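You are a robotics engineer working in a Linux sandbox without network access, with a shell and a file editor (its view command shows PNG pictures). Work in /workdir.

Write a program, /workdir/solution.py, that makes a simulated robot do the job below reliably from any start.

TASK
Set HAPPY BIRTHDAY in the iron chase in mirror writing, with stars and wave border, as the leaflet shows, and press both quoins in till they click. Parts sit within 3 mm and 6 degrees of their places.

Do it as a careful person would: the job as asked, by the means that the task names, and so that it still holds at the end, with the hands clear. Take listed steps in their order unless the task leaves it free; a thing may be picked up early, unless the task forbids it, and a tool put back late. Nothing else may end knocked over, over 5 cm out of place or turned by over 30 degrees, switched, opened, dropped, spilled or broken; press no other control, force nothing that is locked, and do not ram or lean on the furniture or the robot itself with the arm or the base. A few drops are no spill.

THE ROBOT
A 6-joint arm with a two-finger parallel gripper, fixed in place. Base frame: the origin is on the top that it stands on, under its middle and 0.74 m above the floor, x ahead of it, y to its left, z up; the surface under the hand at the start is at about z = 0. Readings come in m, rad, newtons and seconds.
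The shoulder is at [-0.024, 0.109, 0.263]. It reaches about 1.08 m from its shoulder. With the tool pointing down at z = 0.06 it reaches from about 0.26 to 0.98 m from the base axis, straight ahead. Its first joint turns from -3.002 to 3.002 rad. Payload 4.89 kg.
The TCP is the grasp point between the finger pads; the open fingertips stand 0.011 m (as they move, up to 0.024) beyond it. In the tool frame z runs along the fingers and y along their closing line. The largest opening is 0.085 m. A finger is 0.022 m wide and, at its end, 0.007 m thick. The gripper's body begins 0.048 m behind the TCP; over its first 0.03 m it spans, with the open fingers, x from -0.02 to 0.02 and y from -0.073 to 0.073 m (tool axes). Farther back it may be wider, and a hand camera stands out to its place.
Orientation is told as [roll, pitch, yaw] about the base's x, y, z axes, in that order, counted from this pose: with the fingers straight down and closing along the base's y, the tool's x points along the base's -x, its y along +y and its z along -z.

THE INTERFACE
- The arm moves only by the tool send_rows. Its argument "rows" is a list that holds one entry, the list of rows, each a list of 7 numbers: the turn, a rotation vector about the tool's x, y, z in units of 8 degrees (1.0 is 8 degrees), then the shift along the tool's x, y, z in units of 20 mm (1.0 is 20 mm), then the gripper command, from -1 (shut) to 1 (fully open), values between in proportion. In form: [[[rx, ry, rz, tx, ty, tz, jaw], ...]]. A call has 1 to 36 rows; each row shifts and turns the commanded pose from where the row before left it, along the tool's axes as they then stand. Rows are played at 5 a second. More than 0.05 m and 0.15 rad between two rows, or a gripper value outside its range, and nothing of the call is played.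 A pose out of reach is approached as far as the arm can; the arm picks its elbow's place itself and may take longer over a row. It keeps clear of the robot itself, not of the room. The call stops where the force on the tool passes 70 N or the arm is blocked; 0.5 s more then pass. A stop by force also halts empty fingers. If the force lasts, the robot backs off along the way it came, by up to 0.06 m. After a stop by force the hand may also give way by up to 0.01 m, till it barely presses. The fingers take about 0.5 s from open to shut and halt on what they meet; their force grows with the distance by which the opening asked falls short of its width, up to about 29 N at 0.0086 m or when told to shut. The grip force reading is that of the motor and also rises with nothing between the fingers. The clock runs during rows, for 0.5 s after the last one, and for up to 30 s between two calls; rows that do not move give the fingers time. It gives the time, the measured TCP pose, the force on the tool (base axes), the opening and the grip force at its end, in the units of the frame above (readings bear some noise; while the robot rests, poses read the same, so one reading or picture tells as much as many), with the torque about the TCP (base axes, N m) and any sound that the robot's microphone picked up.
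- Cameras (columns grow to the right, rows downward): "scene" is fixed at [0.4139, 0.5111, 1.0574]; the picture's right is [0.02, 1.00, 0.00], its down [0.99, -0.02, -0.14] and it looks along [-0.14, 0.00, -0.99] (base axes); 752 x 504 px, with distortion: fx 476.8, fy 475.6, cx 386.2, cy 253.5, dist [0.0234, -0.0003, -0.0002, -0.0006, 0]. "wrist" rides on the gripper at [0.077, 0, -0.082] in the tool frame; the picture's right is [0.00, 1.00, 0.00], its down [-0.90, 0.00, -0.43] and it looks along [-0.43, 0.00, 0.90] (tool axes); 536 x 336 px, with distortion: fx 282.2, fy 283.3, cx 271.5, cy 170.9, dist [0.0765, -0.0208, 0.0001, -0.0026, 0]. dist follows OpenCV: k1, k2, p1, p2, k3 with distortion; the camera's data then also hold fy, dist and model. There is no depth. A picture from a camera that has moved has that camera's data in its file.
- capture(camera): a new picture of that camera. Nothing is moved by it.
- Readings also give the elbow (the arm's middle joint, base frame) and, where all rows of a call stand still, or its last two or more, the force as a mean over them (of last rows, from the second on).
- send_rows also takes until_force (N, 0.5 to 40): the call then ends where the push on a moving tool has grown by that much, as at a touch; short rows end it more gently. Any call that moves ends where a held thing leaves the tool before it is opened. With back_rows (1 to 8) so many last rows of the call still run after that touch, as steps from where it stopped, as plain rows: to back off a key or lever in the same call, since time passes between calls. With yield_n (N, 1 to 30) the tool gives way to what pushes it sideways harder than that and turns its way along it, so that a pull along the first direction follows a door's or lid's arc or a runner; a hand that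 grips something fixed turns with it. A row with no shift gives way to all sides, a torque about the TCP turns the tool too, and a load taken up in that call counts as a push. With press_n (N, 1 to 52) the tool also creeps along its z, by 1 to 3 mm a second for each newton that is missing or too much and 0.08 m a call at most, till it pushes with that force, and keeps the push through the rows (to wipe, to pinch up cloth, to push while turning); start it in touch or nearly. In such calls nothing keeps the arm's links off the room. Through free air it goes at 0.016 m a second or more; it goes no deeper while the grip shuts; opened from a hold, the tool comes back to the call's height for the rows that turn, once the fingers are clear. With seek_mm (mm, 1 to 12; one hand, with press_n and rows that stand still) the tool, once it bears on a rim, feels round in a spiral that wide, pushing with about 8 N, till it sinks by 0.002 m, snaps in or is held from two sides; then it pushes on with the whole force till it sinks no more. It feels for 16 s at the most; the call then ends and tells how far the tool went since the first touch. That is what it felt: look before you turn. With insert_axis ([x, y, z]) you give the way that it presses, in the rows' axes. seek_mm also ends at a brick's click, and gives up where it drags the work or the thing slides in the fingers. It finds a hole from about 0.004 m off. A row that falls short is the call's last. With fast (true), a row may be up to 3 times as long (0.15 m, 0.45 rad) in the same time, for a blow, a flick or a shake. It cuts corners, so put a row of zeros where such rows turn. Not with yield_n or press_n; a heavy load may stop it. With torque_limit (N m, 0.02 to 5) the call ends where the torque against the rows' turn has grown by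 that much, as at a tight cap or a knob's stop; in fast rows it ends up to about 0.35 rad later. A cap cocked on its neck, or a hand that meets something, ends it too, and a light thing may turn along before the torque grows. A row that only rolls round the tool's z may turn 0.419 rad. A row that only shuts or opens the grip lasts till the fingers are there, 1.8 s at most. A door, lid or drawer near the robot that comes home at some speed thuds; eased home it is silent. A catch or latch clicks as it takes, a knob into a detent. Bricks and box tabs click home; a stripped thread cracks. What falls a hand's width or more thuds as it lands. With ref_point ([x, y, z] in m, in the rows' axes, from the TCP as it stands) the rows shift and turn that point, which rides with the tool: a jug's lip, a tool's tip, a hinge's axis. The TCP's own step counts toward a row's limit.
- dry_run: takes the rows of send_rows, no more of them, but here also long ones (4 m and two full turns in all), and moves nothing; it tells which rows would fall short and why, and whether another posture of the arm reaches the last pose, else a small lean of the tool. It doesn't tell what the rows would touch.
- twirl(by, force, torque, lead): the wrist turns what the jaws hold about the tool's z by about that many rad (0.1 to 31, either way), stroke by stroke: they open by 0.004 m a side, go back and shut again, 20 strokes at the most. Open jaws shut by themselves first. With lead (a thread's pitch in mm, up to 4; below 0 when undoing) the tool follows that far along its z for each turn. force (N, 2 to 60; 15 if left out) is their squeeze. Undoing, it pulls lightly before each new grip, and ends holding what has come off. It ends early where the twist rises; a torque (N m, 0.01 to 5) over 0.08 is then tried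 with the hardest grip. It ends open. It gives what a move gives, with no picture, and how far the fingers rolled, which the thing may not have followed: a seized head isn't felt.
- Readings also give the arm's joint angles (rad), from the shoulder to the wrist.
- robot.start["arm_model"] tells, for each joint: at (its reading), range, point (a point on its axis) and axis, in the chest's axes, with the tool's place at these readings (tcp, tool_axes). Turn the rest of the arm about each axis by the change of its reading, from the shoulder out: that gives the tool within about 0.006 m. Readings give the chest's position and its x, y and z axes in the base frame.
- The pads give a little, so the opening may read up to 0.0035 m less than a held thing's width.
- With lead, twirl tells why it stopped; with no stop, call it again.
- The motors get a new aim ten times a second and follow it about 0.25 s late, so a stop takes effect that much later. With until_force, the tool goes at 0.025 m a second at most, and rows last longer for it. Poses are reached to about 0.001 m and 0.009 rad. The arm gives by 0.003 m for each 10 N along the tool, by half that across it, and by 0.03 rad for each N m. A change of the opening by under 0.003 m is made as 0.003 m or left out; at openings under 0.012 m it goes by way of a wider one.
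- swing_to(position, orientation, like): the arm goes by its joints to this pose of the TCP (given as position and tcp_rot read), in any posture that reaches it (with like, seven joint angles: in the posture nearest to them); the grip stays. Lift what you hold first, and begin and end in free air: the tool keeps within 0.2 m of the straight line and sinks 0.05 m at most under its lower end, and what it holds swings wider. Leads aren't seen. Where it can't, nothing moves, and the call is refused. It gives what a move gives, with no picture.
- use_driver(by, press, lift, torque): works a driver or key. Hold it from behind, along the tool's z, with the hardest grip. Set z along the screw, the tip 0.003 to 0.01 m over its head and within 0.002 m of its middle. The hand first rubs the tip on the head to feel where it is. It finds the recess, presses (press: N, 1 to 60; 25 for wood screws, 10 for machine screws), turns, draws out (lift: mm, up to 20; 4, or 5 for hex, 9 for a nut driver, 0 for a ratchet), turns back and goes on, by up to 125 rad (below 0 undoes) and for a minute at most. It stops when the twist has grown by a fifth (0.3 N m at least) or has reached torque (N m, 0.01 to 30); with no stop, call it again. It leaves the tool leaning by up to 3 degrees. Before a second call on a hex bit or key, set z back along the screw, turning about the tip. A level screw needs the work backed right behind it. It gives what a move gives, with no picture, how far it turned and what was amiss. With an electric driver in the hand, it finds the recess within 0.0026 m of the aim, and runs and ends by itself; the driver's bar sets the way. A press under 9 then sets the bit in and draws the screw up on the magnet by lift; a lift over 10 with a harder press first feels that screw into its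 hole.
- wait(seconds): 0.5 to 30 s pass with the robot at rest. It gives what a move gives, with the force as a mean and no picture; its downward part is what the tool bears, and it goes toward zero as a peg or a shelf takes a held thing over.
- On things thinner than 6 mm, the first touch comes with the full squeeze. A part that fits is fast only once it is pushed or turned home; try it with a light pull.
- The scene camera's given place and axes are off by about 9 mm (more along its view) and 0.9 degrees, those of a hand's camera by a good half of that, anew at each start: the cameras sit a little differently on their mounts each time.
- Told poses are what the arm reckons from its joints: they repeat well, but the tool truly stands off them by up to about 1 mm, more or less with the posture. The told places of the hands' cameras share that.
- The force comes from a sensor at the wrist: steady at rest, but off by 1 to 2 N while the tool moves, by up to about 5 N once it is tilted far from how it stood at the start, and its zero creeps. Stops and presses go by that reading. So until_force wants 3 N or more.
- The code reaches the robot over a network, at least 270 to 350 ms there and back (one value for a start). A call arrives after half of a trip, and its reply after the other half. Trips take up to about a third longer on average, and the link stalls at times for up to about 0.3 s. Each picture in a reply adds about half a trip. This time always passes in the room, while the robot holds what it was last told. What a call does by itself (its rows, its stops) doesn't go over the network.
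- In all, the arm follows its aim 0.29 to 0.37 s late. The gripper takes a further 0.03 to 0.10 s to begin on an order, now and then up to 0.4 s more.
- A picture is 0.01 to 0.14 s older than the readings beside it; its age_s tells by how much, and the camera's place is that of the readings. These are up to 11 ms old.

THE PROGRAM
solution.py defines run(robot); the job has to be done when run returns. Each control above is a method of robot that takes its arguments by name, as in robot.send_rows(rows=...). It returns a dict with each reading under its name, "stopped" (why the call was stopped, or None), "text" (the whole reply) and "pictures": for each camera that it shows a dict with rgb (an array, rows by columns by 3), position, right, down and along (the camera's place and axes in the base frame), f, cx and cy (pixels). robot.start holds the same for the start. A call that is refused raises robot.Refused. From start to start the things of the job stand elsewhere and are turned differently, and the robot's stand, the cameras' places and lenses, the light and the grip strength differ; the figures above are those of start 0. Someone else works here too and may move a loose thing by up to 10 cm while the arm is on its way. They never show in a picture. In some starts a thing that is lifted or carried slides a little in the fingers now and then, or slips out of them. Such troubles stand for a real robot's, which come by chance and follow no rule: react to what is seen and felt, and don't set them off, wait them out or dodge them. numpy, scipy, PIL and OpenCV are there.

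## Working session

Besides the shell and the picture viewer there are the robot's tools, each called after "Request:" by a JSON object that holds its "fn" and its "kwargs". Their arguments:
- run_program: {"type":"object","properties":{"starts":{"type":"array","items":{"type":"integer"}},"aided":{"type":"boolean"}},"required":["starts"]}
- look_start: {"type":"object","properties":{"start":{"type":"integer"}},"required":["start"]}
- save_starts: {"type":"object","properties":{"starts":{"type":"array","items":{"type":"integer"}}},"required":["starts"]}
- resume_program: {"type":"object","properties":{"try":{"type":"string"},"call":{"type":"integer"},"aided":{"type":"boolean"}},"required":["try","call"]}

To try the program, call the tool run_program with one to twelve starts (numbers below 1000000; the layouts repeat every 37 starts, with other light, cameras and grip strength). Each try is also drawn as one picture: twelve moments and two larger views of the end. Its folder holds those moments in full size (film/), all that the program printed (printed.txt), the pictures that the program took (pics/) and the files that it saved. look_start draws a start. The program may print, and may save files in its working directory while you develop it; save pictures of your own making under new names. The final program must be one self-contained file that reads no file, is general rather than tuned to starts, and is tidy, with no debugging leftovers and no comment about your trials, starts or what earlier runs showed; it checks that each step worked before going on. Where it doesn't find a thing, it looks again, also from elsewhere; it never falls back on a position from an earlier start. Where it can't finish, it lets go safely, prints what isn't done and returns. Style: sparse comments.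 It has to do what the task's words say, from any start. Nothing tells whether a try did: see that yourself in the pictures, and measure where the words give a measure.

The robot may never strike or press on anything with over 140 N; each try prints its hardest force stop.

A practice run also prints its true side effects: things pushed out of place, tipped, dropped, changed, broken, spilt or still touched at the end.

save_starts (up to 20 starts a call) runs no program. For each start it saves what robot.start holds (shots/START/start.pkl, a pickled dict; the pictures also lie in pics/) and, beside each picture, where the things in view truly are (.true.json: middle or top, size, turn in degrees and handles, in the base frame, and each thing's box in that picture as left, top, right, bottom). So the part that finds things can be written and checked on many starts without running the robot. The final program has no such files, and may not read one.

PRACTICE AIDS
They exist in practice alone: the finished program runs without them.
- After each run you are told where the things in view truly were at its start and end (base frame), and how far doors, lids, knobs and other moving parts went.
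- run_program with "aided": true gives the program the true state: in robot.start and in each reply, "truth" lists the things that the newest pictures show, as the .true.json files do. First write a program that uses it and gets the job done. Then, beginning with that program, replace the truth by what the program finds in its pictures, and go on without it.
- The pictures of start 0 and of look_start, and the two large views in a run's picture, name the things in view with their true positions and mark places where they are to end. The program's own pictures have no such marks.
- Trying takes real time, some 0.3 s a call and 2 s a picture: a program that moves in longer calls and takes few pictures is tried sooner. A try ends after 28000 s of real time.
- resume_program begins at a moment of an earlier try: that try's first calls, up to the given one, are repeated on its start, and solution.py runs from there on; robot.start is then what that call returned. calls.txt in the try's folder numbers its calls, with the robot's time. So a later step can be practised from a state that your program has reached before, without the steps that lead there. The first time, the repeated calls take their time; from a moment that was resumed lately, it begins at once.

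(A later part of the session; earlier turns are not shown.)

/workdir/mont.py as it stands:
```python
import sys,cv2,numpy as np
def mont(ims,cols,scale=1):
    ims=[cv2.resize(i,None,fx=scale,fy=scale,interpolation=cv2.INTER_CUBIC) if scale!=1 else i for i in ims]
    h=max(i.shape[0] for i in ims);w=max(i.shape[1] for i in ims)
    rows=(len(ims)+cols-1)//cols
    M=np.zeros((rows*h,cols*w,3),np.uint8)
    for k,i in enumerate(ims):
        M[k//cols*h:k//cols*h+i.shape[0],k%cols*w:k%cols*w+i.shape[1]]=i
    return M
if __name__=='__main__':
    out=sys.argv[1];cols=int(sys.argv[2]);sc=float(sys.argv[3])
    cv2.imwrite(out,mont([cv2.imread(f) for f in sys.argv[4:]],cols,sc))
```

```bash
cd /workdir; cat src/e_parts.py src/f_world.py
```

```text
# Width of each block (mm), then the figures of its mirrored face (0.1 mm); holes run clockwise.
FACES = {
    "*": (21, "0,85 -22,23 -89,21 -39,-20 -55,-85 0,-50 55,-85 39,-20 89,21 22,23"),
    "A": (18, "46,146 -46,146 -73,-146 -20,-146 -16,-104 16,-104 20,-146 73,-146", "0,75 12,-53 -12,-53"),
    "B": (17, "67,146 -15,146 -48,130 -62,90 -60,45 -44,17 -62,-10 -68,-60 -60,-115 -25,-146 67,-146",
          "-8,38 -8,98 14,98 14,38", "-9,-96 -9,-14 15,-14 15,-96"),
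    "D": (17, "68,146 -20,146 -52,130 -68,90 -68,-90 -52,-130 -20,-146 68,-146", "-13,-96 -13,96 13,96 13,-96"),
    "E": (15, "56,146 -54,146 -54,88 -2,88 -2,31 -51,31 -51,-25 -2,-25 -2,-92 -56,-92 -56,-146 56,-146"),
    "H": (18, "68,146 13,146 13,44 -13,44 -13,146 -68,146 -68,-146 -13,-146 -13,-20 13,-20 13,-146 68,-146"),
    "I": (12, "25,146 -25,146 -25,-146 25,-146"),
    "N": (18, "69,146 9,146 -8,60 -15,146 -69,146 -69,-146 -12,-146 7,-60 12,-146 69,-146"),
    "P": (19, "68,146 -15,146 -50,128 -67,85 -67,25 -50,-15 -18,-32 15,-32 15,-146 68,-146",
          "-11,23 -11,93 13,93 13,23"),
    "R": (20, "68,146 -20,146 -54,127 -68,85 -66,35 -47,6 -64,-25 -64,-146 -8,-146 -8,-20 11,-20 11,-146 68,-146",
          "-10,42 -10,92 9,92 9,42"),
    "S": (19, "0,150 -45,133 -66,95 -66,64 -14,64 -8,92 10,92 10,62 -55,-5 -68,-50 -62,-110 -35,-143 5,-150 "
              "48,-132 66,-90 66,-36 11,-36 8,-92 -14,-92 -12,-48 52,20 66,70 60,115 35,143"),
    "T": (15, "60,146 -60,146 -60,90 -26,90 -26,-146 26,-146 26,90 60,90"),
    "Y": (20, "69,146 19,146 0,62 -19,146 -69,146 -24,-45 -24,-146 24,-146 24,-45 69,146")}
QUOIN_PROFILE = np.array([(-5.5, -11), (5.5, -11), (9, -3.5), (9, 11), (-9, 11), (-9, -3.5)]) * MM
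RELIEF = 2 * MM


class Kind:
    """A sort of part, standing upright: x runs along its channel and y across it."""

    def __init__(self, name, size, faces=(), profile=None):
        self.name, self.half = name, np.array(size) * MM / 2
        x, y, z = self.half
        self.wooden = profile is None
        if self.wooden:
            profile = rectangle(-x, x, -z, z - RELIEF)
        self.flank = profile[profile[:, 0] > x - 1e-6, 1]
        self.blank = Kind(name, size) if faces else self
        self.outline = Outline.of_prism(profile, 2 * y, 0.002 if x < 0.05 else 0.003)
        figures = [np.array([p.split(",") for p in face.split()], float) * MM / 10 for face in faces]
        self.glyph = Outline.of_figures(figures, z, 0.0015) if figures else None
        if figures:
            self.face = grid((0.0008 - x, x - 0.0005), (0.001 - y, y - 0.0007), 0.0008)
            self.face += EZ * z - self.face.mean((0, 1))
            fine = np.zeros(np.array(self.face.shape[:2]) * 8, np.float32)
            spots = [((f - self.face[0, 0, :2]) / 0.0001 + 3.5)[:, ::-1].round().astype(np.int32) for f in figures]
            cv2.fillPoly(fine, spots, 1)
            self.stamp = cv2.resize(cv2.GaussianBlur(fine, (0, 0), 6), None, None, 1 / 8, 1 / 8, cv2.INTER_AREA)


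TYPE = {name: Kind(name, (width, 34, 23), faces) for name, (width, *faces) in FACES.items()}
UNREAD = [Kind("?", (width, 34, 23)) for width in (12, 15, 17.5, 20)]
QUOIN = Kind("quoin", (18, 34, 22), profile=QUOIN_PROFILE)
WAVE = Kind("wave", (156, 17, 23))
CLUTTER = Kind("clutter", (30, 30, 26))


class Part(Body):
    def __init__(self, kind, T, views=()):
        super().__init__(T, kind.half, views)
        self.kind, self.sure = kind, False

    def terms(self, view, reach, boxes):
        shape = unbiased(*edge_terms(view, view.solid, self.kind.outline, self.pose, reach, 0.15, boxes))
        if not self.kind.glyph:
            return [shape]
        face = unbiased(*edge_terms(view, view.ink, self.kind.glyph, self.pose, reach, 0.25, boxes))
        return [(shape[0], 0.4 * shape[1], shape[2]), face]

    @property
    def certain(self):
        return self.sure and (self.flat or len(self.views) > 2)

    @property
    def up(self):
        """The part's own axis that points most nearly upward."""
        row = self.pose[2, :3]
        return np.sign(row) * (np.arange(3) == np.abs(row).argmax())

    def shown(self):
        """Whether the pictures bear the pose out."""
        facing = max(unit(view.camera[:3, 3] - self.place) @ self.pose[:3, 2] for view in self.views)
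        if self.kind.glyph and facing > 0.55:
            return self.likeness() > 0.75
        return Part(self.kind.blank, self.pose, self.views).fit((2,), [1e-5] * 6).edges > 0.25

    def agreement(self):
        """The share of edges that lie where they should, forgiving each picture a slight shift."""
        singles = [Part(self.kind, self.pose, [view]) for view in self.views]
        return np.mean([part.fit((2, 1.5, 1), [1e-4] * 3 + [5e-4] * 3).edges for part in singles])

    def likeness(self):
        """How well the face in the pictures matches this kind's."""
        P, scores = apply(self.pose, self.kind.face), [(0, 1e-6)]
        for view in self.views:
            ray = view.camera[:3, 3] - self.place
            facing, seen = unit(ray) @ self.pose[:3, 2], view.sees(P)
            if facing > 0.45 and seen.mean() > 0.7:
                pair = view.pick(view.ink, view.project(P))[seen], self.kind.stamp[seen]
                scores.append((np.prod([unit(a - a.mean()) for a in pair], 0).sum(), (facing / (ray @ ray)) ** 2))
        return np.average([s for s, _ in scores], weights=[w for _, w in scores])

    def inked(self):
        """1 if the pictures show ink on the top face, -1 if they show it bare, else 0."""
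        x, y, z = self.half
        P = apply(self.pose, lattice(np.linspace(-x, x, 24)[4:-4], np.linspace(-y, y, 14)[3:-3], (z - 0.001,)))
        shares = []
        for view in self.views if self.kind.wooden else ():
            facing, seen = unit(view.camera[:3, 3] - self.place) @ self.pose[:3, 2], view.sees(P)
            if facing > 0.4 and seen.mean() > 0.6:
                shares.append(np.mean(view.pick(view.warmth, view.project(P))[seen] < 0.8))
        return np.clip(np.mean(shares) / 0.08 - 1, -1, 1) if shares else 0


def best_views(views, point, boxes, count=5):
    """Near views that show the point, from directions as different as can be."""
    around = point + corners((0.015, 0.015, 0.008))
    rays = {v: v.camera[:3, 3] - point for v in views if v.sees(around).sum() > 6 and v.sees(point[None] + EZ * 0.005, boxes)[0]}
    chosen = []
    while rays and len(chosen) < count:
        def worth(v):
            novelty = min([norm(unit(rays[v]) - unit(c.camera[:3, 3] - point)) for c in chosen] + [0.5])
            return (novelty + 0.15) * unit(rays[v])[2] ** (1 if chosen else 3) / norm(rays[v]) ** 2
        chosen.append(max(rays, key=worth))
        del rays[chosen[-1]]
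    return chosen


def read_face(views, T, angles):
    """The block that best matches the pictures near the pose T, turned about its z by one of the angles."""
    guesses = {}
    square = grid((-0.028, 0.0281), (-0.028, 0.0281), 0.0008) + EZ * 0.0115
    for view in sorted(views, key=lambda v: -unit(v.camera[:3, 3] - T[:3, 3]) @ T[:3, 2])[:2]:
        for angle in angles:
            R = T[:3, :3] @ turn(EZ, angle)
            P = square @ R.T + T[:3, 3]
            image = view.pick(view.ink, view.project(P))
            for kind in TYPE.values():
                scores = cv2.matchTemplate(image, kind.stamp, cv2.TM_CCOEFF_NORMED)
                cell = np.unravel_index(scores.argmax(), scores.shape)
                if scores[cell] > guesses.get((kind, view), (-1,))[0]:
                    guesses[kind, view] = scores[cell], kind, pose(R, P[cell] - R @ kind.face[0, 0])
    guesses = sorted(guesses.values(), key=lambda guess: -guess[0])[:4]
    return proofread(max((Part(kind, T, views).fit((6, 5, 4, 3, 2, 2)) for _, kind, T in guesses), key=Part.likeness))


def proofread(part):
    """Tries every letter, either way round, in the part's place."""
    rivals = [Part(kind, part.pose @ pose(turn(EZ, a)), part.views) for kind in TYPE.values() for a in (0, np.pi)]
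    rivals = [rival.fit((3, 2, 2)) for rival in sorted(rivals, key=Part.likeness)[-4:]]
    *others, best = sorted(rivals, key=Part.likeness)
    margin = best.likeness() - max(p.likeness() for p in others if not p.kind is best.kind is TYPE["I"])
    best.sure = best.likeness() > 0.8 and margin > 0.04
    return best


def resting(kind, R, point, level):
    return pose(R, (*point[:2], level + np.abs(R[2]) @ kind.half))


def heading_of(T):
    return np.arctan2(T[1, 0], T[0, 0])


class Bench:
    """Where everything stands, as the wrist camera finds it."""

    STEP = 0.002

    def __init__(self, arm):
        self.arm, self.optics = arm, Optics()
        self.mount = inv(arm.tool) @ View(arm.robot.start["pictures"]["wrist"], self.optics).told
        self.board = self.chase = None
        self.surveyed = False
        self.views, self.loose, self.placed = [], [], {}

    @property
    def parts(self):
        return self.loose + list(self.placed.values())

    def boxes(self, but=None):
        return [part.box for part in self.parts if part is not but]

    def level(self, P):
        """The height of what lies under the points."""
        height = np.zeros(np.shape(P)[:-1])
        for body in (self.board, self.chase):
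            over = (np.abs(apply(inv(body.pose), P)[..., :2]) < body.half[:2]).all(-1)
            height = np.where(over, body.place[2] + body.half[2], height)
        return height

    def settle(self, part):
        """Lays the part flat on the bench or the board, where the pictures show it nearly so."""
        heights = np.sort(apply(part.pose, corners(part.half))[:, 2])[:4]
        level = self.level(part.place + corners((0.004, 0.004, 0))).max()
        part.flat = np.ptp(heights) < 0.006 and abs(heights.mean() - level) < 0.008 and level < 0.012
        if part.flat:
            R = part.pose[:3, :3]
            part.pose = resting(part.kind, align(R @ part.up, EZ) @ R, part.place, level)
            part.fit((5, 3, 2, 2))
        return part

    def traces(self, views, voids):
        """The bench's cells, and how much each looks like a part that is not known yet."""
        P = apply(self.board.pose, grid((-0.48, 0.48), (-0.38, 0.196), self.STEP))
        level = self.level(P)
        P[..., 2] = level + np.where(level > 0.02, 0.004, 0.011)
        label = box((*LABEL.min(0), 0.009), (*LABEL.max(0), 0.01), self.chase.pose)
        stack = []
        for view in views:
            warmth = view.warmth.copy()
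            for T, half in [label, *voids, *self.boxes()]:
                hull = cv2.convexHull(view.project(apply(T, corners(half + 0.002))).astype(np.int32))
                cv2.fillConvexPoly(warmth, hull, 0.8)
            stack.append(np.where(view.sees(P, self.arm.STAND), view.pick(warmth, view.project(P)), np.nan))
        stack = np.array(stack)
        wood = mean_seen(np.clip((stack - 1.3) / 0.5, 0, 1))
        ink = mean_seen(np.clip((np.where(level > 0, 0.6, -0.3) - stack) / 0.4, 0, 1))
        ink *= (level < 0.02) & (cv2.dilate(wood, np.ones((7, 7))) > 0.3)
        return P, np.minimum(wood + ink, 1) * (box_distance(self.arm.room[0], P) > -0.006)

    def spots(self, views, voids, bars=True):
        """Unexplained blobs as (middle, heading of the long side, whether it is a long bar)."""
        if not views:
            return []
        P, trace = self.traces(views, voids)

        def bar(x, y):
            inside = (np.abs(x) < 0.074) & (np.abs(y) < 0.006)
            fringe = (np.abs(x) < 0.095) & (np.abs(y) < 0.025) & ((np.abs(x) > 0.085) | (np.abs(y) > 0.018))
            return inside / inside.sum() - 0.3 * fringe / fringe.sum()

        if bars and not any(part.kind is WAVE for part in self.parts):
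            score, angle, cell = pattern_search([(trace, bar)], self.STEP, 0.1, np.arange(0, 180, 3) * DEG)[0]
            if score > 0.6:
                return [(P[cell], heading_of(self.board.pose) + angle, True)]
        smooth, found = cv2.GaussianBlur(trace, (0, 0), 3), []
        peaks = np.argwhere((smooth > 0.3) & (smooth == cv2.dilate(smooth, np.ones((11, 11)))))
        for cell in sorted(map(tuple, peaks), key=lambda cell: -smooth[cell]):
            middle = P[cell]
            for _ in range(3):
                near = norm((P - middle)[..., :2], axis=-1) < 0.022
                middle = np.average(P[near], 0, trace[near] ** 2)
            long = np.linalg.eigh(np.cov(P[near][:, :2].T, aweights=trace[near] ** 2))[1][:, 1]
            found.append((middle, np.arctan2(long[1], long[0]), False))
        return found

    def read_shape(self, kinds, turns, views, point, heading):
        """The kind and turn that fit the silhouettes best, or None."""
        level = float(self.level(point))
        parts = [Part(kind, resting(kind, turn(EZ, heading) @ R, point, level), views).fit((8, 7, 6, 4, 3))
                 for kind in kinds for R in turns]
        ranking = []
        for part in sorted(parts, key=lambda part: -part.edges - 0.1 * part.inked())[:8]:
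            P = apply(self.settle(part.fit((3, 2, 2))).pose, corners(part.half))
            adrift = abs((P[:, 2] - self.level(P)).min()) if not part.flat and level < 0.012 else 0
            ranking.append((part.agreement() + 0.15 * part.inked() - 25 * max(adrift - 0.002, 0), part))
        score, best = max(ranking, key=lambda entry: entry[0])
        rival = max([s for s, part in ranking if part.pose[:3, 2] @ best.pose[:3, 2] < 0.8] + [0])
        best.sure = len(views) > 2 and score > max(rival + 0.08, 0.35)
        best.note = sorted([float(round(s, 2)) for s, _ in ranking])[::-1]
        return best if score > 0.2 else None

    def identify(self, views, point, heading, long):
        """What the pictures show at the spot, or None."""
        quarter = np.pi / 2
        if not views:
            return None
        if long:
            return self.read_shape([WAVE], [turn(EX, a) for a in np.arange(0, 360, 30) * DEG], views, point, heading)
        turns = [turn(EY, k * quarter) for k in range(4)]
        turns += [turn(EZ, k * quarter) @ turn(EX, quarter) for k in range(4)]
        patch = point + lattice((-0.004, 0, 0.004), (-0.004, 0, 0.004), (0.004,))
        if np.nanmedian(mosaic(views, "green", patch)) - self.optics.board_green > 0.22:
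            return self.read_shape([QUOIN], turns, views, point, heading - quarter)
        upright = resting(TYPE["I"], np.eye(3), point, float(self.level(point)))
        part = read_face(views, upright, np.arange(0, 360, 6) * DEG)
        if part.likeness() > 0.75:
            return self.settle(part)
        shape = self.read_shape(UNREAD, turns, views, point, heading - quarter)
        if shape and shape.inked() > 0:
            part = read_face(views, shape.pose, np.array([-6, 0, 6, 174, 180, 186]) * DEG)
            if part.sure:
                return self.settle(part)
        return shape


    def snap(self):
        picture = self.arm.robot.capture(camera="wrist")["pictures"]["wrist"]
        return View(picture, self.optics, (self.arm.tool, self.arm.opening))

    def look(self, point, direction=-EZ, distance=0.15, q6=None):
        """Pictures the point from about that direction and distance; gives a list of one view, or of none."""
        arm, cameras, cost = self.arm, [], []
        side = unit(np.cross(direction, (0.3, 1, 0.1)))
        rolls = np.array([turn(EZ, a) @ DOWN for a in np.arange(0, 360, 15) * DEG])
        for off, round_about in [(0, 0), *lattice((12, 24, 36, 48), range(0, 360, 45))]:
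            ray = turn(direction, round_about * DEG) @ turn(side, off * DEG) @ direction
            for far in (1, 1.2, 1.5):
                cameras += [pose(R, point - ray * distance * far) for R in align(-EZ, ray) @ rolls]
                cost += [off / 8 + 8 * (far - 1)] * len(rolls)
        tools = np.array(cameras) @ inv(self.mount)
        cost += 0.5 * arm.effort(tools) + 2 * tools[:, 2, 2]
        if q6 is not None:
            cost += 3 * np.abs(arm.model.solve(tools)[0][:, 5] - q6)
        cost[arm.clearance(tools, 0.085, self.boxes(), TRAVEL_FLOOR) < 0.01] = np.inf
        for k in np.argsort(cost)[:21:10]:
            if np.isfinite(cost[k]):
                try:
                    arm.travel(tools[k], self.boxes(), 0.085)
                except Trouble as trouble:
                    print("Trying another viewpoint:", trouble)
                    continue
                self.views.append(self.snap())
                return self.views[-1:]
        return []

    def sweep(self, lanes):
        for y in lanes:
            stations = apply(self.board.pose, lattice(np.linspace(-0.36, 0.36, 5), (y,), (0,)))
            gaps = norm(stations - self.arm.tool[:3, 3], axis=1)
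            for point in stations[::1 if gaps[0] < gaps[-1] else -1]:
                self.look(point, distance=0.25)

    def survey(self):
        """Pictures the whole bench, learns the camera, and finds the board, the chase and the parts."""
        arm, self.views = self.arm, []
        if not self.surveyed:
            self.board = Board(find_board(arm.robot.capture(camera="scene")["pictures"]["scene"]))
            arm.room = room_boxes(self.board.pose, 0.035)
        self.sweep((-0.25, -0.07))
        self.board.views = self.views
        if not self.surveyed:
            learn_colours(self.views, self.optics, self.board.pose)
            calibrate(self.views, self.optics, [self.board], (40, 40, 40, 30, 30, 20, 20, 12, 12, 8, 8, 5))
            if self.board.fit((4, 3)).edges < 0.3:
                raise Trouble("the board is not found")
            arm.room = room_boxes(self.board.pose, 0)
        self.sweep((0.1,))
        for point in apply(self.board.pose, lattice(np.arange(-0.42, 0.45, 0.06), np.arange(-0.32, 0.17, 0.06), (0.01,))):
            around = point + corners((0.025, 0.025, 0))
            free = min(box_distance(body, point) for body in arm.STAND) > 0.03
            if free and not np.any([view.sees(around) for view in self.views], 0).all():
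                self.look(point, distance=0.25)
        if self.surveyed:
            self.board.fit((20, 12, 8, 5, 3))
            self.take_stock(self.views)
            return
        self.chase = find_chase(self.views, self.board.pose)
        for q6, distance in ((-2.4, 0.2), (-0.8, 0.27), (0.8, 0.2), (2.4, 0.27)):
            self.look(self.chase.place, distance=distance, q6=q6)
        self.chase = find_chase(self.views, self.board.pose)
        calibrate(self.views, self.optics, [self.board, self.chase], (6, 5, 4, 3, 3, 2, 2))
        if self.chase.fit((2,)).edges < 0.25:
            raise Trouble("the chase is not found")
        self.surveyed = True
        self.find_parts()
        letters = [part for part in self.loose if part.flat and part.kind.glyph]
        calibrate(self.views, self.optics, [self.board, self.chase, *letters], (3, 3, 2, 2))
        for part in self.loose:
            part.fit((3, 2, 2))

    def search(self, point):
        """Looks afresh at the surroundings of the point and at the chase."""
        self.views = []
        for place in (point, self.chase.place):
            for q6 in (-1.5, 1.5):
                self.look(place * (1, 1, 0), distance=0.26, q6=q6)
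        self.take_stock(self.views)

    def take_stock(self, views):
        """Drops what the views do not bear out, and adds what is new in them."""
        if not self.follow_chase(views):
            found = find_chase(views, self.board.pose)
            if found.edges < 0.25:
                raise Trouble("the chase is not found")
            self.move_chase(found.pose)
        self.placed = {slot: part for slot, part in self.placed.items() if self.seated(slot, views) is not False}
        for part in list(self.loose):
            near = best_views(views, part.place, self.boxes(part))
            if near and not (part.sure and self.confirm(part, near)):
                self.loose.remove(part)
        self.find_parts()

    def move_chase(self, T):
        for part in self.placed.values():
            part.pose = T @ inv(self.chase.pose) @ part.pose
        self.chase.pose = T

    def follow_chase(self, views, boxes=()):
        """Refits the chase near its known place, and tells whether it is there."""
        spread = (0.01, 0.01, 0.03, 0.004, 0.004, 0.002)
        chase = Chase(self.chase.pose, views).fit((8, 6, 4, 3, 2, 2), spread, boxes=[*boxes, *self.boxes()])
        self.last_chase = chase.edges
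        if chase.edges > 0.25:
            self.move_chase(chase.pose)
        return chase.edges > 0.25

    def confirm(self, part, views):
        """Refits a loose part, and tells whether it still lies about where it did."""
        spread = None if part.flat else (0.03, 0.03, 0.1, 0.004, 0.004, 0.001)
        seen = Part(part.kind, part.pose, views)
        seen.flat = part.flat
        seen.fit((8, 6, 4, 3, 2, 2), spread, boxes=self.boxes(part))
        self.last_seen = seen
        if seen.shown():
            part.pose = seen.pose
        return seen.shown()

    def seated(self, slot, views):
        """Whether the slot's part sits in its place; None if the views do not show the place."""
        part, target = self.placed[slot], self.chase.pose @ slot.seat
        views = best_views(views, target[:3, 3] + EZ * 0.008, ())
        if not views:
            return None
        seen = Part(part.kind, part.pose, views)
        seen.fit((6, 4, 3, 2, 2), (0.03, 0.03, 0.05, 0.003, 0.002, 0.002), target[:3, :3], self.boxes(part) + self.chase.bars)
        miss = untwist(inv(target) @ seen.pose)
        self.last_seen, self.last_miss = seen, miss
        if not seen.shown() or norm(miss[3:]) > 0.005 or norm(miss[:3]) > 6 * DEG:
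            return False
        part.pose = seen.pose
        return True

    def find_parts(self):
        voids = []
        for _ in range(5):
            spots = self.spots(self.views, voids)
            if not spots:
                break
            while spots:
                spot = spots.pop(np.argmin([norm(point - self.arm.tool[:3, 3]) for point, *_ in spots]))
                if all(box_distance(body, spot[0]) > 0.003 for body in self.boxes()):
                    part = self.identify(best_views(self.views, spot[0], self.boxes()), *spot)
                    part = part if part and part.certain else self.study(*spot)
                    if part:
                        self.loose.append(part)
                    else:
                        voids.append(box(spot[0] - 0.02, spot[0] + 0.02))

    def study(self, point, heading, long):
        """Looks closely from one side after another till it is plain what lies at the spot; None if nothing does."""
        distance = 0.2 if long else 0.15
        views = self.look(point, distance=distance)
        near = [spot for spot in self.spots(views, (), long) if norm((spot[0] - point)[:2]) < 0.03]
        if not near:
            return None
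        point, heading, long = min(near, key=lambda spot: norm(spot[0] - point))
        part = self.identify(views, point, heading, long)
        sides = (0, 180, 90, 270) if part and part.kind is QUOIN else (90, 270, 0, 180)
        for side in sides:
            if part and part.certain:
                break
            views += self.look(point, unit(turn(EZ, heading + side * DEG) @ EX * 1.1 - EZ), distance)
            part = self.identify(views, point, heading, long)
        return part or Part(CLUTTER, resting(CLUTTER, np.eye(3), point, float(self.level(point))))
```

```bash
cd /workdir; cat src/g_plan.py src/h_job.py
```

```text
HOVER = 0.055
HALF_TURN = pose(turn(EZ, np.pi))


class Slot:
    """A part's place in the chase's frame."""

    def __init__(self, kind, channel, x, before=None):
        self.kind, self.channel, self.before = kind, channel, before
        self.seat = pose(p=(x, CHANNELS[channel][:, 1].mean(), FLOOR + kind.half[2]))


def forme():
    """The slots in the order of work. In mirror writing each line begins at the right."""
    slots, quoins, end = [], [], CHANNELS[0][:, 0].max()
    for channel, line in enumerate(("*HAPPY*", "BIRTHDAY")):
        edge, before = end, None
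        for letter in line:
            before = Slot(TYPE[letter], channel, edge - TYPE[letter].half[0], before)
            slots.append(before)
            edge -= 2 * TYPE[letter].half[0]
        quoins.append(Slot(QUOIN, channel, (edge - end) / 2, before))
    return slots + [Slot(WAVE, 2, 0)] + quoins


class Grasp:
    """A tool pose in the part's frame, with the part's width between the fingers."""

    def __init__(self, tool, width, margin=0.006):
        self.tool, self.width, self.opening = tool, width, width + 2 * margin


def hover(T):
    """The pose above T from which open fingers come down beside a part."""
    return shifted(T, HOVER * unit(EZ - T[2, 1] * T[:3, 1]))


def as_balls(half, T):
    P = lattice(*[np.linspace(-h, h, int(h / 0.012) + 2) for h in half])
    return np.c_[apply(T, P), np.zeros(len(P))]


def turns_to_upright(kind, up):
    if up[2] or (kind is WAVE and up[1]):
        return 0 if up[2] > 0 else 2
    return 1


@cache
def grasps(kind, axis):
    """Tool poses that close along the axis and cover enough of the part, with a cost for each."""
    low, high = np.r_[-kind.half[:2], kind.flank.min()], np.r_[kind.half[:2], kind.flank.max()]
    face = lattice(*[(0,) if k == axis else np.arange(low[k] + 0.001, high[k], 0.002) for k in range(3)])
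    tips = lattice(*[(0,) if k == axis else np.linspace(-h - 0.004, h + 0.004, 13) for k, h in enumerate(kind.half)])
    y, tools, costs = np.eye(3)[axis], [], []
    for angle in np.arange(0, 360, 10) * DEG:
        z = turn(y, angle) @ np.roll(y, 1)
        x = np.cross(y, z)
        offset = face - tips[:, None]
        covered = (np.abs(offset @ x) < 0.011) & (np.abs(offset @ z + 0.015) < 0.015)
        area = covered.sum(1) * 4
        lever = norm(covered @ face, axis=1) / np.maximum(covered.sum(1), 1)
        for k in np.flatnonzero(area > 70):
            T = pose(np.c_[x, y, z], tips[k] - z * fingertip(2 * kind.half[axis]))
            tools += [T, T @ HALF_TURN]
            costs += [300 / min(area[k], 260) + lever[k] / 0.03 + (axis == 2) * 0.5] * 2
    return np.array(tools), np.array(costs)


class Planner:
    """Chooses how to take a part, and where to put it down if it cannot go straight into the chase."""

    def __init__(self, bench):
        self.bench, self.arm = bench, bench.arm

    def obstacles(self, part):
        return [self.bench.board.box, *self.bench.chase.bars, *self.bench.boxes(part)]

    def room_for(self, tools, width, opening, boxes):
        """The hand's least clearance while it comes down to the poses and shuts."""
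        gap = self.arm.clearance(tools, width, boxes)
        for share in (0, 0.3, 1):
            free = gap > 0
            if free.any():
                raised = tools[free] + share * np.array([hover(T) - T for T in tools[free]])
                gap[free] = np.minimum(gap[free], self.arm.clearance(raised, opening, boxes))
        return gap

    def setting_grasp(self, part, T, slot=None):
        """A grasp from straight above that leaves the part's right side free, and the part's pose that goes with it."""
        kind, width, options = part.kind, 2 * part.half[1], []
        x = 0 if kind is WAVE else part.half[0] - 0.013
        for turned in (T, T @ HALF_TURN) if kind in (TYPE["I"], QUOIN, WAVE) else (T,):
            for roll, margin in lattice((0, np.pi), (0.006, 0.003)):
                tool = pose(turn(EZ, roll) @ DOWN, (x, 0, part.half[2] - 0.0095 + fingertip(width)))
                grasp, taken = Grasp(tool, width, margin), np.array([turned @ tool])
                gap = self.room_for(taken, width, grasp.opening, self.obstacles(part))[0]
                cost = self.arm.effort(taken)[0] + (margin < 0.006) * 10
                if slot:
                    put = self.bench.chase.pose @ slot.seat @ tool
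                    gap = min(gap, self.arm.clearance([put, hover(put)], width).min())
                    cost += np.abs(np.diff(self.arm.model.solve(np.array([taken[0], put]))[0][:, 5]))[0]
                if gap > 0.002:
                    options.append((cost, grasp, turned))
        return min(options, key=lambda option: option[0])[1:] if options else None

    def pickups(self, part, T, up):
        """Grasps that can take the part at the pose T and put it down with its axis up upward, the best first."""
        options = []
        for axis in range(3):
            width = 2 * part.half[axis]
            if up[axis] or abs(T[2, axis]) > 0.6 or width > 0.06:
                continue
            tools, costs = grasps(part.kind, axis)
            lean, landing_lean = -tools[:, :3, 2] @ T[2, :3], -tools[:, :3, 2] @ up
            balls = hand_balls(width)
            heights = (up @ tools[:, :3, :3]) @ balls[:, :3].T + (tools[:, :3, 3] @ up)[:, None] - balls[:, 3]
            above = heights.min(1) + np.abs(up) @ part.half
            keep = (lean > 0.3) & (landing_lean > 0.3) & (above > 0.002)
            tools, costs, above = tools[keep], (costs + 2 * (1 - lean) + 2 * (1 - landing_lean))[keep], above[keep]
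            if not keep.any():
                continue
            for margin in (0.006, 0.003):
                taken = T @ tools
                gap = self.room_for(taken, width, width + 2 * margin, self.obstacles(part))
                gap[self.arm.clearance(taken, width + 2 * margin, [(T, part.half)]) < 0.002] = 0
                total = costs + 0.1 * self.arm.effort(taken) + (margin < 0.006)
                total += np.maximum(0.004 - gap, 0) / 0.002 + np.maximum(0.004 - above, 0) / 0.002
                options += [(total[k], Grasp(tools[k], width, margin)) for k in np.flatnonzero(gap > 0.0015)]
        return [grasp for _, grasp in sorted(options, key=lambda option: option[0])]

    def landings(self, part, up):
        """Free, level places for the part with its axis up upward, with a cost for each."""
        bench = self.bench
        spots = lattice(np.arange(-0.3, 0.35, 0.03), np.arange(-0.3, 0.11, 0.03), (0,))
        places = apply(bench.board.pose, spots)
        turns = np.array([turn(EZ, a) @ align(up, EZ) for a in np.arange(0, 360, 30) * DEG])
        reach = norm(places[:, :2] - self.arm.model.origin[:2], axis=1)
        levels = bench.level(places)
        poses = np.array([resting(part.kind, R, p, level) for p, level in zip(places, levels) for R in turns])
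        cost = np.repeat(3 * norm(places - bench.chase.place, axis=1) + 20 * (reach - 0.58) ** 2 + (levels == 0), len(turns))
        halo = as_balls((part.half + 0.015) * (up == 0), np.eye(4))[:, :3]
        P = halo @ poses[:, :3, :3].transpose(0, 2, 1) + poses[:, None, :3, 3]
        level = bench.level(P)
        P[..., 2] = 0.015
        gap = np.min([box_distance(body, P).min(1) for body in [bench.chase.box, *bench.boxes(part), *self.arm.STAND]], 0)
        keep = (np.ptp(level, axis=1) == 0) & (gap > 0.012)
        return poses[keep], (cost + np.maximum(0.04 - gap, 0) / 0.015)[keep]

    def transfers(self, part, T, up):
        """Yields grasps and the poses in which they can put the part down."""
        options = self.pickups(part, T, up)
        if not options:
            return
        poses, cost = self.landings(part, up)
        for grasp in options[:200:10]:
            put = poses @ grasp.tool
            good = np.flatnonzero(self.arm.clearance(put, grasp.opening, self.obstacles(part)) > 0.0015)
            if not len(good):
                continue
            q = self.arm.model.solve(np.array([T @ grasp.tool, *put[good]]))[0]
            total = cost[good] + 0.2 * np.abs(q[1:] - q[0]).max(1) + 2 * np.maximum(np.abs(q[1:, 5]) - 2.6, 0)
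            for k in good[np.argsort(total)][:60:4]:
                if self.arm.clearance([hover(put[k])], grasp.opening, self.obstacles(part), 0.02)[0] > 0.008:
                    yield grasp, poses[k]

    def transfer(self, part, T=None, moves=4):
        """The first grasp and landing of a way to get the part upright and free to be set; None if there is none."""
        T = part.pose if T is None else T
        now = Part(part.kind, T).up
        turns = turns_to_upright(part.kind, now)
        ups = [[EZ], [EZ], [EX, -EX]][turns]
        for up in ups + [now] * (0 < turns < moves):
            for grasp, landing in islice(self.transfers(part, T, up), 8):
                if self.setting_grasp(part, landing) if up[2] > 0 else self.transfer(part, landing, turns_to_upright(part.kind, up)):
                    return grasp, landing
        return None


class Compositor:
    """Carries out the job, slot by slot."""

    def __init__(self, robot):
        self.arm = Arm(robot)
        self.bench = Bench(self.arm)
        self.planner = Planner(self.bench)
        self.slots = forme()
        self.locked = set()
        self.held = self.grasp = self.in_hand = None
        self.focus = None

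    def lower(self, goal, force, step):
        """Moves straight to the goal; tells whether a touch ended the move."""
        return self.checked(self.arm.move(goal, step, until_force=force))

    def checked(self, stopped):
        if stopped and ("left the tool" in stopped or "blocked" in stopped or "out of reach" in stopped):
            raise Trouble(stopped)
        return bool(stopped)

    def rise(self):
        self.checked(self.arm.move(hover(self.arm.aim), 0.015))

    def take(self, part, grasp, turned=np.eye(4)):
        """Picks the part up; gives False if a last look shows that the plan has to be made anew."""
        arm, bench, planned = self.arm, self.bench, part.pose
        self.focus = part.place
        arm.travel(hover(planned @ turned @ grasp.tool), bench.boxes(), grasp.opening)
        view = bench.snap()
        ok = bench.confirm(part, [view])
        log("confirm", part.kind.name, ok, bench.last_seen, untwist(inv(planned) @ bench.last_seen.pose))
        if not ok:
            bench.loose.remove(part)
            raise Trouble(f"'{part.kind.name}' is not where it was")
        if norm(apply(part.pose, corners(part.half)) - apply(planned, corners(part.half)), axis=1).max() > 0.004:
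            return False
        goal = part.pose @ turned @ grasp.tool
        touched = self.checked(arm.follow([hover(goal), *arm.line(hover(goal), goal, 0.005)], until_force=8))
        if touched and norm(arm.tool[:3, 3] - goal[:3, 3]) > 0.003:
            bench.loose.remove(part)
            raise Trouble("the fingers met something")
        self.in_hand = inv(arm.tool) @ part.pose @ turned
        bench.loose.remove(part)
        arm.grip(0)
        log("grip", arm.opening, grasp.width, untwist(inv(goal) @ arm.tool))
        if not -0.0045 < arm.opening - grasp.width < 0.003:
            arm.grip(grasp.opening)
            raise Trouble(f"'{part.kind.name}' is not between the fingers as planned")
        R, p = self.in_hand[:3, :3], self.in_hand[:3, 3]
        closing = R[:, np.abs(R[1]).argmax()]
        self.in_hand = pose(align(closing * np.sign(closing[1]), EY) @ R, p * (1, 0, 1))
        self.held, self.grasp, arm.load = part, grasp, as_balls(part.half, self.in_hand)
        self.rise()
        return True

    def inspect(self):
        """Pictures the held part and measures how it sits between the fingers."""
        view, tool, part = self.bench.snap(), self.arm.tool, self.held
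        if abs(self.arm.opening - self.grasp.width) > 0.005:
            raise Trouble("the held thing left the tool")
        seen = Part(part.kind, tool @ self.in_hand, [view])
        seen.fit((12, 10, 7, 5, 3, 2, 2), (0.002, 0.1, 0.002, 0.003, 0.001, 0.003), tool[:3, :3])
        log("inspect", seen.shown(), seen, untwist(inv(tool) @ seen.pose @ inv(self.in_hand))[:3], (inv(tool) @ seen.pose)[:3, 3] - self.in_hand[:3, 3])
        if seen.shown():
            self.in_hand = inv(tool) @ seen.pose
            self.arm.load = as_balls(part.half, self.in_hand)
        return view

    def let_go(self):
        T = self.arm.tool @ self.in_hand
        self.held, self.arm.load = None, np.zeros((0, 4))
        self.arm.grip(self.grasp.width + 0.008)
        self.rise()
        return T

    def put_down(self, landing):
        arm, bench, part = self.arm, self.bench, self.held
        arm.travel(hover(landing @ inv(self.in_hand)), bench.boxes())
        self.inspect()
        self.focus, goal = landing[:3, 3], landing @ inv(self.in_hand)
        if self.checked(arm.follow([hover(goal), *arm.line(hover(goal), shifted(goal, 0.006 * EZ), 0.005)], until_force=8)):
            self.rise()
            raise Trouble("something is in the way of putting a part down")
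        self.lower(shifted(goal, -0.006 * EZ), 3, 0.001)
        T = self.let_go()
        long = T[:3, int(part.kind is not WAVE)]
        if part.kind is WAVE and abs(long[2]) > 0.9:
            part.pose, part.flat = resting(WAVE, landing[:3, :3], T[:3, 3], float(bench.level(T[:3, 3]))), True
            bench.loose.append(part)
            return
        bench.views = []
        part = bench.study(T[:3, 3], np.arctan2(long[1], long[0]), part.kind is WAVE)
        log("staged", part, untwist(inv(landing) @ T))
        if part is None:
            raise Trouble("a part is not where it was put down")
        bench.loose.append(part)

    def steer(self, goal, normal):
        """Trims the hand's place across the normal till it reads as the goal does."""
        arm = self.arm
        for _ in range(3):
            miss = goal[:3, 3] - arm.tool[:3, 3]
            miss -= normal * (miss @ normal)
            log("steer", miss @ self.bench.chase.pose[:3, :3])
            if norm(miss) < 0.001 and abs(miss @ self.bench.chase.pose[:3, 1]) < 0.0003:
                break
            self.checked(arm.follow([shifted(arm.aim, 0.8 * miss)]))

    def height(self, slot, point=(0, 0, 0)):
        """How far a point of the held part is above where it belongs."""
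        return (apply(inv(self.bench.chase.pose @ slot.seat) @ self.arm.tool @ self.in_hand, point) - point)[2]

    def sink(self, slot, depth, point=(0, 0, 0)):
        """Lowers the held part till the point is that far above its place, feeling for the channel on the way."""
        arm, normal = self.arm, self.bench.chase.pose[:3, 2]
        touched = self.lower(shifted(arm.aim, normal * (depth - self.height(slot, point))), 4, 0.001)
        log("sink", touched, self.height(slot, point), (inv(self.bench.chase.pose @ slot.seat) @ arm.tool @ self.in_hand)[:2, 3], arm.state["force"])
        if touched and self.height(slot, point) > DEPTH - 0.0025:
            self.checked(arm.follow([arm.aim] * 3, press_n=8, seek_mm=3, insert_axis=list(-normal @ arm.aim[:3, :3])))
            log("seek", arm.state["stopped"], self.height(slot, point), (inv(self.bench.chase.pose @ slot.seat) @ arm.tool @ self.in_hand)[:2, 3])
        return self.height(slot, point) < DEPTH - 0.0025

    def slide(self, slot, beyond):
        """Slides the held part to the right till it touches."""
        arm, seat = self.arm, self.bench.chase.pose @ slot.seat
        for force in (3, 6):
            short = (seat[:3, 3] - (arm.tool @ self.in_hand)[:3, 3]) @ seat[:3, 0]
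            touched = self.lower(shifted(arm.aim, seat[:3, 0] * (short + beyond)), force, 0.001)
            short = (seat[:3, 3] - (arm.tool @ self.in_hand)[:3, 3]) @ seat[:3, 0]
            log("slide", touched, short, np.array(arm.state["force"]) @ seat[:3, :3])
            if short < 0.0015:
                break

    def insert(self, slot):
        arm, bench, kind = self.arm, self.bench, slot.kind
        lead = pose(p=(-0.004 * (kind is not QUOIN), 0, 0))
        tip = np.array([1, 0, -1]) * kind.half
        if kind is WAVE:
            lead = lead @ pose(p=tip) @ pose(turn(EY, 4 * DEG)) @ pose(p=-tip)

        def held_at(height):
            return bench.chase.pose @ slot.seat @ pose(p=EZ * height) @ lead @ inv(self.in_hand)

        for attempt in range(3):
            arm.travel(held_at(0.04), bench.boxes())
            self.focus = bench.chase.place
            view = self.inspect()
            before = bench.chase.pose
            found = bench.follow_chase([view], [(arm.tool @ self.in_hand, kind.half)])
            log("chase", bench.last_chase, untwist(inv(before) @ bench.chase.pose))
            if not found:
                raise Trouble("the chase is not where it was")
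            normal, brink = bench.chase.pose[:3, 2], held_at(DEPTH + 0.003)
            if not self.checked(arm.follow([held_at(0.035), *arm.line(held_at(0.035), brink, 0.005)], until_force=6)):
                self.steer(brink, normal)
                if self.sink(slot, 0.005 if kind is WAVE else -0.002, tip):
                    break
            self.checked(arm.move(shifted(arm.aim, 0.03 * normal), 0.01))
        else:
            raise Trouble(f"'{kind.name}' does not go into its channel")
        if kind is WAVE:
            self.slide(slot, 0.002)
            pivot = arm.aim @ self.in_hand @ pose(p=tip)
            level = [pivot @ pose(turn(EY, -a * DEG)) @ pose(p=-tip) @ inv(self.in_hand) for a in np.linspace(0, 4, 13)]
            touched = self.checked(arm.follow(level, until_force=8))
            log("level", touched, untwist(inv(bench.chase.pose @ slot.seat) @ arm.tool @ self.in_hand), arm.state["moment"])
            self.lower(shifted(arm.aim, -normal * (self.height(slot) + 0.002)), 8, 0.001)
            log("down", untwist(inv(bench.chase.pose @ slot.seat) @ arm.tool @ self.in_hand), arm.state["moment"])
        elif kind is not QUOIN:
            self.checked(arm.follow([shifted(arm.aim, normal * 0.002)]))
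            self.slide(slot, 0.002)
        part = self.held
        part.pose = self.let_go()
        part.pose = bench.chase.pose @ slot.seat
        bench.placed[slot] = part
        view = bench.snap()
        bench.follow_chase([view])
        ok = bench.seated(slot, [view])
        log("seated", kind.name, ok, bench.last_seen, bench.last_miss, bench.last_chase)
        if ok is False:
            raise Trouble(f"'{kind.name}' does not sit in its place")

    def press(self, slot):
        """Presses the quoin in with the shut fingertips."""
        arm, bench = self.arm, self.bench
        self.focus = bench.chase.place
        seat = bench.chase.pose @ slot.seat
        top = seat @ pose(p=(0, 0, QUOIN.half[2] + fingertip(0) + 0.012))
        tools = np.array([top @ pose(turn(EZ, a) @ DOWN) for a in (np.pi / 2, -np.pi / 2)])
        goal = tools[(arm.effort(tools) + 100 * (arm.clearance(tools, 0) < 0)).argmin()]
        arm.travel(hover(goal), bench.boxes(), 0)
        self.lower(goal, 6, 0.005)
        for force in (10, 20, 30, 40):
            self.lower(shifted(arm.aim, -seat[:3, 2] * 0.03), 10, 0.001)
            log("press", force, apply(inv(seat), apply(arm.tool, EZ * fingertip(0))), arm.state["force"], arm.state["text"][-200:])
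            if "click" in arm.state["text"]:
                self.locked.add(slot)
                break
        self.rise()
        if slot not in self.locked:
            raise Trouble("the quoin did not click")

    def shift(self, part):
        """Moves the part to a free place, turning it toward upright."""
        plan = self.planner.transfer(part)
        if plan is None:
            part.sure = False
            self.focus = part.place
            raise Trouble(f"'{part.kind.name}' cannot be taken where it lies")
        grasp, landing = plan
        log("shift", part, part.pose[2, :3], "lean", -(part.pose @ grasp.tool)[2, 2], -(landing @ grasp.tool)[2, 2], "to", landing[2, :3], apply(inv(self.bench.board.pose), landing[:3, 3]))
        if self.take(part, grasp):
            self.put_down(landing)

    def fill(self, slot):
        """Takes the next step toward filling the slot."""
        bench = self.bench
        fitting = [part for part in bench.loose if part.kind is slot.kind]
        if not fitting and slot.kind.glyph:
            fitting = [part for part in bench.loose if part.kind in UNREAD]
        if not fitting:
            self.focus = None
            raise Trouble(f"'{slot.kind.name}' is not found")
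        for part in sorted(fitting, key=lambda part: norm(part.place - bench.chase.place)):
            plan = part.kind is slot.kind and part.up[2] > 0 and self.planner.setting_grasp(part, part.pose, slot)
            if plan:
                grasp, turned = plan
                if self.take(part, grasp, inv(part.pose) @ turned):
                    self.insert(slot)
                return
        self.shift(fitting[0])

    def step(self):
        """Does what is next; gives False when nothing is left."""
        bench = self.bench
        strays = [part for part in bench.loose if part.kind is not CLUTTER and bench.level(part.place) > 0.012]
        empty = [slot for slot in self.slots if slot not in bench.placed]
        unlocked = [slot for slot in self.slots if slot.kind is QUOIN and slot not in self.locked]
        if strays:
            self.shift(strays[0])
        elif empty:
            self.fill(empty[0])
        elif unlocked:
            self.press(unlocked[0])
        return bool(strays or empty or unlocked)

    def free_hand(self):
        """Puts down what is held, and lifts the hand clear."""
        arm = self.arm
        arm.aim = arm.tool
        if self.held and abs(arm.opening - self.grasp.width) < 0.005:
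            up = Part(self.held.kind, arm.tool @ self.in_hand).up
            poses, cost = self.planner.landings(self.held, up)
            cost[arm.clearance(poses @ inv(self.in_hand), self.grasp.opening, self.planner.obstacles(None)) < 0] = np.inf
            self.put_down(poses[cost.argmin()])
        self.held, arm.load = None, np.zeros((0, 4))
        if arm.clearance([arm.aim], arm.opening, floor=TRAVEL_FLOOR)[0] < 0:
            arm.move(hover(arm.aim), 0.015)

    def work(self):
        stale = True
        for _ in range(6):
            try:
                self.free_hand()
                if self.focus is None:
                    self.bench.survey()
                else:
                    self.bench.search(self.focus)
                for part in self.bench.loose:
                    log("part", part, apply(inv(self.bench.board.pose), part.place), part.pose[2, :3])
                for _ in range(80):
                    if not self.step():
                        return
            except Trouble as trouble:
                print("Looking again:", trouble)
                log("trouble", self.arm.state["time"])
                if self.held:
                    self.focus = self.arm.tool[:3, 3]


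def run(robot):
    job = Compositor(robot)
    job.work()
    job.free_hand()
    print("done", len(job.bench.placed), len(job.locked), job.arm.state["time"])
```

```bash
cd /workdir; cat src/dev_tail.py ex.py; ls runs; ls runs/011*
```

```text
# ---- development wrapper ----
import pickle, time, traceback
np.set_printoptions(precision=1, suppress=True, linewidth=200)
_job = run
_LOG = []


def _fmt(x):
    if isinstance(x, Part):
        like = f" L{x.likeness():.2f}" if x.kind.glyph and x.views else ""
        return f"<{x.kind.name}{round(x.half[0]*2e3) if x.kind.name=='?' else ''} e{x.edges:.2f}{like} v{len(x.views)}{' sure'*bool(x.sure)}{' flat'*bool(x.flat)} {getattr(x,'note',[])[:4] or ''}>"
    if isinstance(x, np.ndarray):
        return str(x * 1e3) if np.abs(x).max() < 1.01 else str(x)
    if isinstance(x, float):
        return f"{x*1e3:.1f}m" if abs(x) < 0.1 else f"{x:.2f}"
    return str(x)


def log(*a):
    print(len(_LOG), *map(_fmt, a), flush=True)


class _Spy:
    def __init__(self, robot):
        self._r, self.start, self.Refused = robot, robot.start, robot.Refused

    def __getattr__(self, name):
        def call(**k):
            r = getattr(self._r, name)(**k)
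            _LOG.append((name, k, r))
            if r.get("heard"):
                log("HEARD", r["heard"])
            return r
        return call


def run(robot):
    t0 = time.process_time()
    try:
        _job(_Spy(robot))
    except Exception:
        print(traceback.format_exc())
    print("cpu", round(time.process_time() - t0), "calls", len(_LOG), "pictures", sum(n == "capture" for n, *_ in _LOG))
    if not getattr(robot, "replay", False):
        for _, _, r in _LOG:
            for p in r.get("pictures", {}).values():
                p.pop("rgb")
        pickle.dump((robot.start, _LOG), open("log.pkl", "wb"))
import sys,glob,os,time
os.chdir('/workdir')
exec(''.join(open('src/'+f).read() for f in sorted(os.listdir('src')) if f[1]=='_'))
import pickle
from mont import mont
def save(n,im): cv2.imwrite('v/'+n+'.png',np.ascontiguousarray(im[...,::-1]) if im.ndim==3 else im)
def load(s,run='010'): return pickle.load(open(f'runs/{run}_start{s}/log.pkl','rb'))
S10=(2,4,5,6,8,22,25,31)
def tool_of(state): return pose(Rotation.from_euler("xyz", state["tcp_rot"]).as_matrix() @ DOWN, state["position"])
def yaw(T): return np.degrees(np.arctan2(T[1,0],T[0,0]))
np.set_printoptions(precision=3,suppress=True,linewidth=150)
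def overlay(v,body,size=None,scale=2,name=None):
    im=v.rgb if name is None else np.dstack([cv2.normalize(getattr(v,name),None,0,255,cv2.NORM_MINMAX).astype(np.uint8)]*3)
    im=cv2.resize(im,None,fx=scale,fy=scale,interpolation=cv2.INTER_CUBIC)
    for b in body if isinstance(body,list) else [body]:
        for o in ([b.kind.outline]+([b.kind.glyph] if b.kind.glyph else []) if hasattr(b,'kind') else [b.OUTLINE]+([b.RIMS] if hasattr(b,'RIMS') else [])):
            P,_,_=o.visible(b.pose,v)
            for u in (v.project(P)+.5)*scale-.5:cv2.circle(im,tuple(u.round().astype(int)),0,(0,255,0),-1)
    if size:
        c=(v.project(b.place)*scale).astype(int);im=cv2.getRectSubPix(im,(size[0]*scale,size[1]*scale),(float(c[0]),float(c[1])))
    return im
import json
def pics(run,s):
    d=f'runs/{run}_start{s}';F=sorted(f for f in glob.glob(d+'/pics/*.png') if not os.path.basename(f).startswith('000_'))
    F.sort(key=lambda f:int(os.path.basename(f).split('_')[0]))
    N=[int(l.split()[0]) for l in open(d+'/calls.txt') if 'capture' in l]
    return dict(zip(N,F))
def picture(f): return dict(json.load(open(f[:-3]+'json')),rgb=cv2.imread(f)[...,::-1].copy())
def rl(run,s):
    st,L=pickle.load(open(f'runs/{run}_start{s}/log.pkl','rb'));P=pics(run,s)
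    for i,(n,k,r) in enumerate(L):
        if n=='capture':r['pictures'][k['camera']]['rgb']=cv2.imread(P[i+1])[...,::-1].copy()
    return st,L
def view_at(L,i,o):
    a=[r for n,k,r in L[:i] if 'position' in r][-1]
    return View(L[i][2]['pictures']['wrist'],o,(tool_of(a),a['opening']))
002_start1
004_start0
005_start0
006_start0
007_start1
007_start15
007_start2
007_start22
007_start25
007_start31
007_start36
007_start4
007_start5
007_start6
007_start8
007_start9
008_start22
009_start22
010_start2
010_start22
010_start25
010_start31
010_start4
010_start5
010_start6
010_start8
011_start0
011_start3
012_start3
runs/011_start0:
calls.txt
film
film.png
pics
printed.txt
solution.py

runs/011_start3:
calls.txt
film
film.png
pics
printed.txt
solution.py
```

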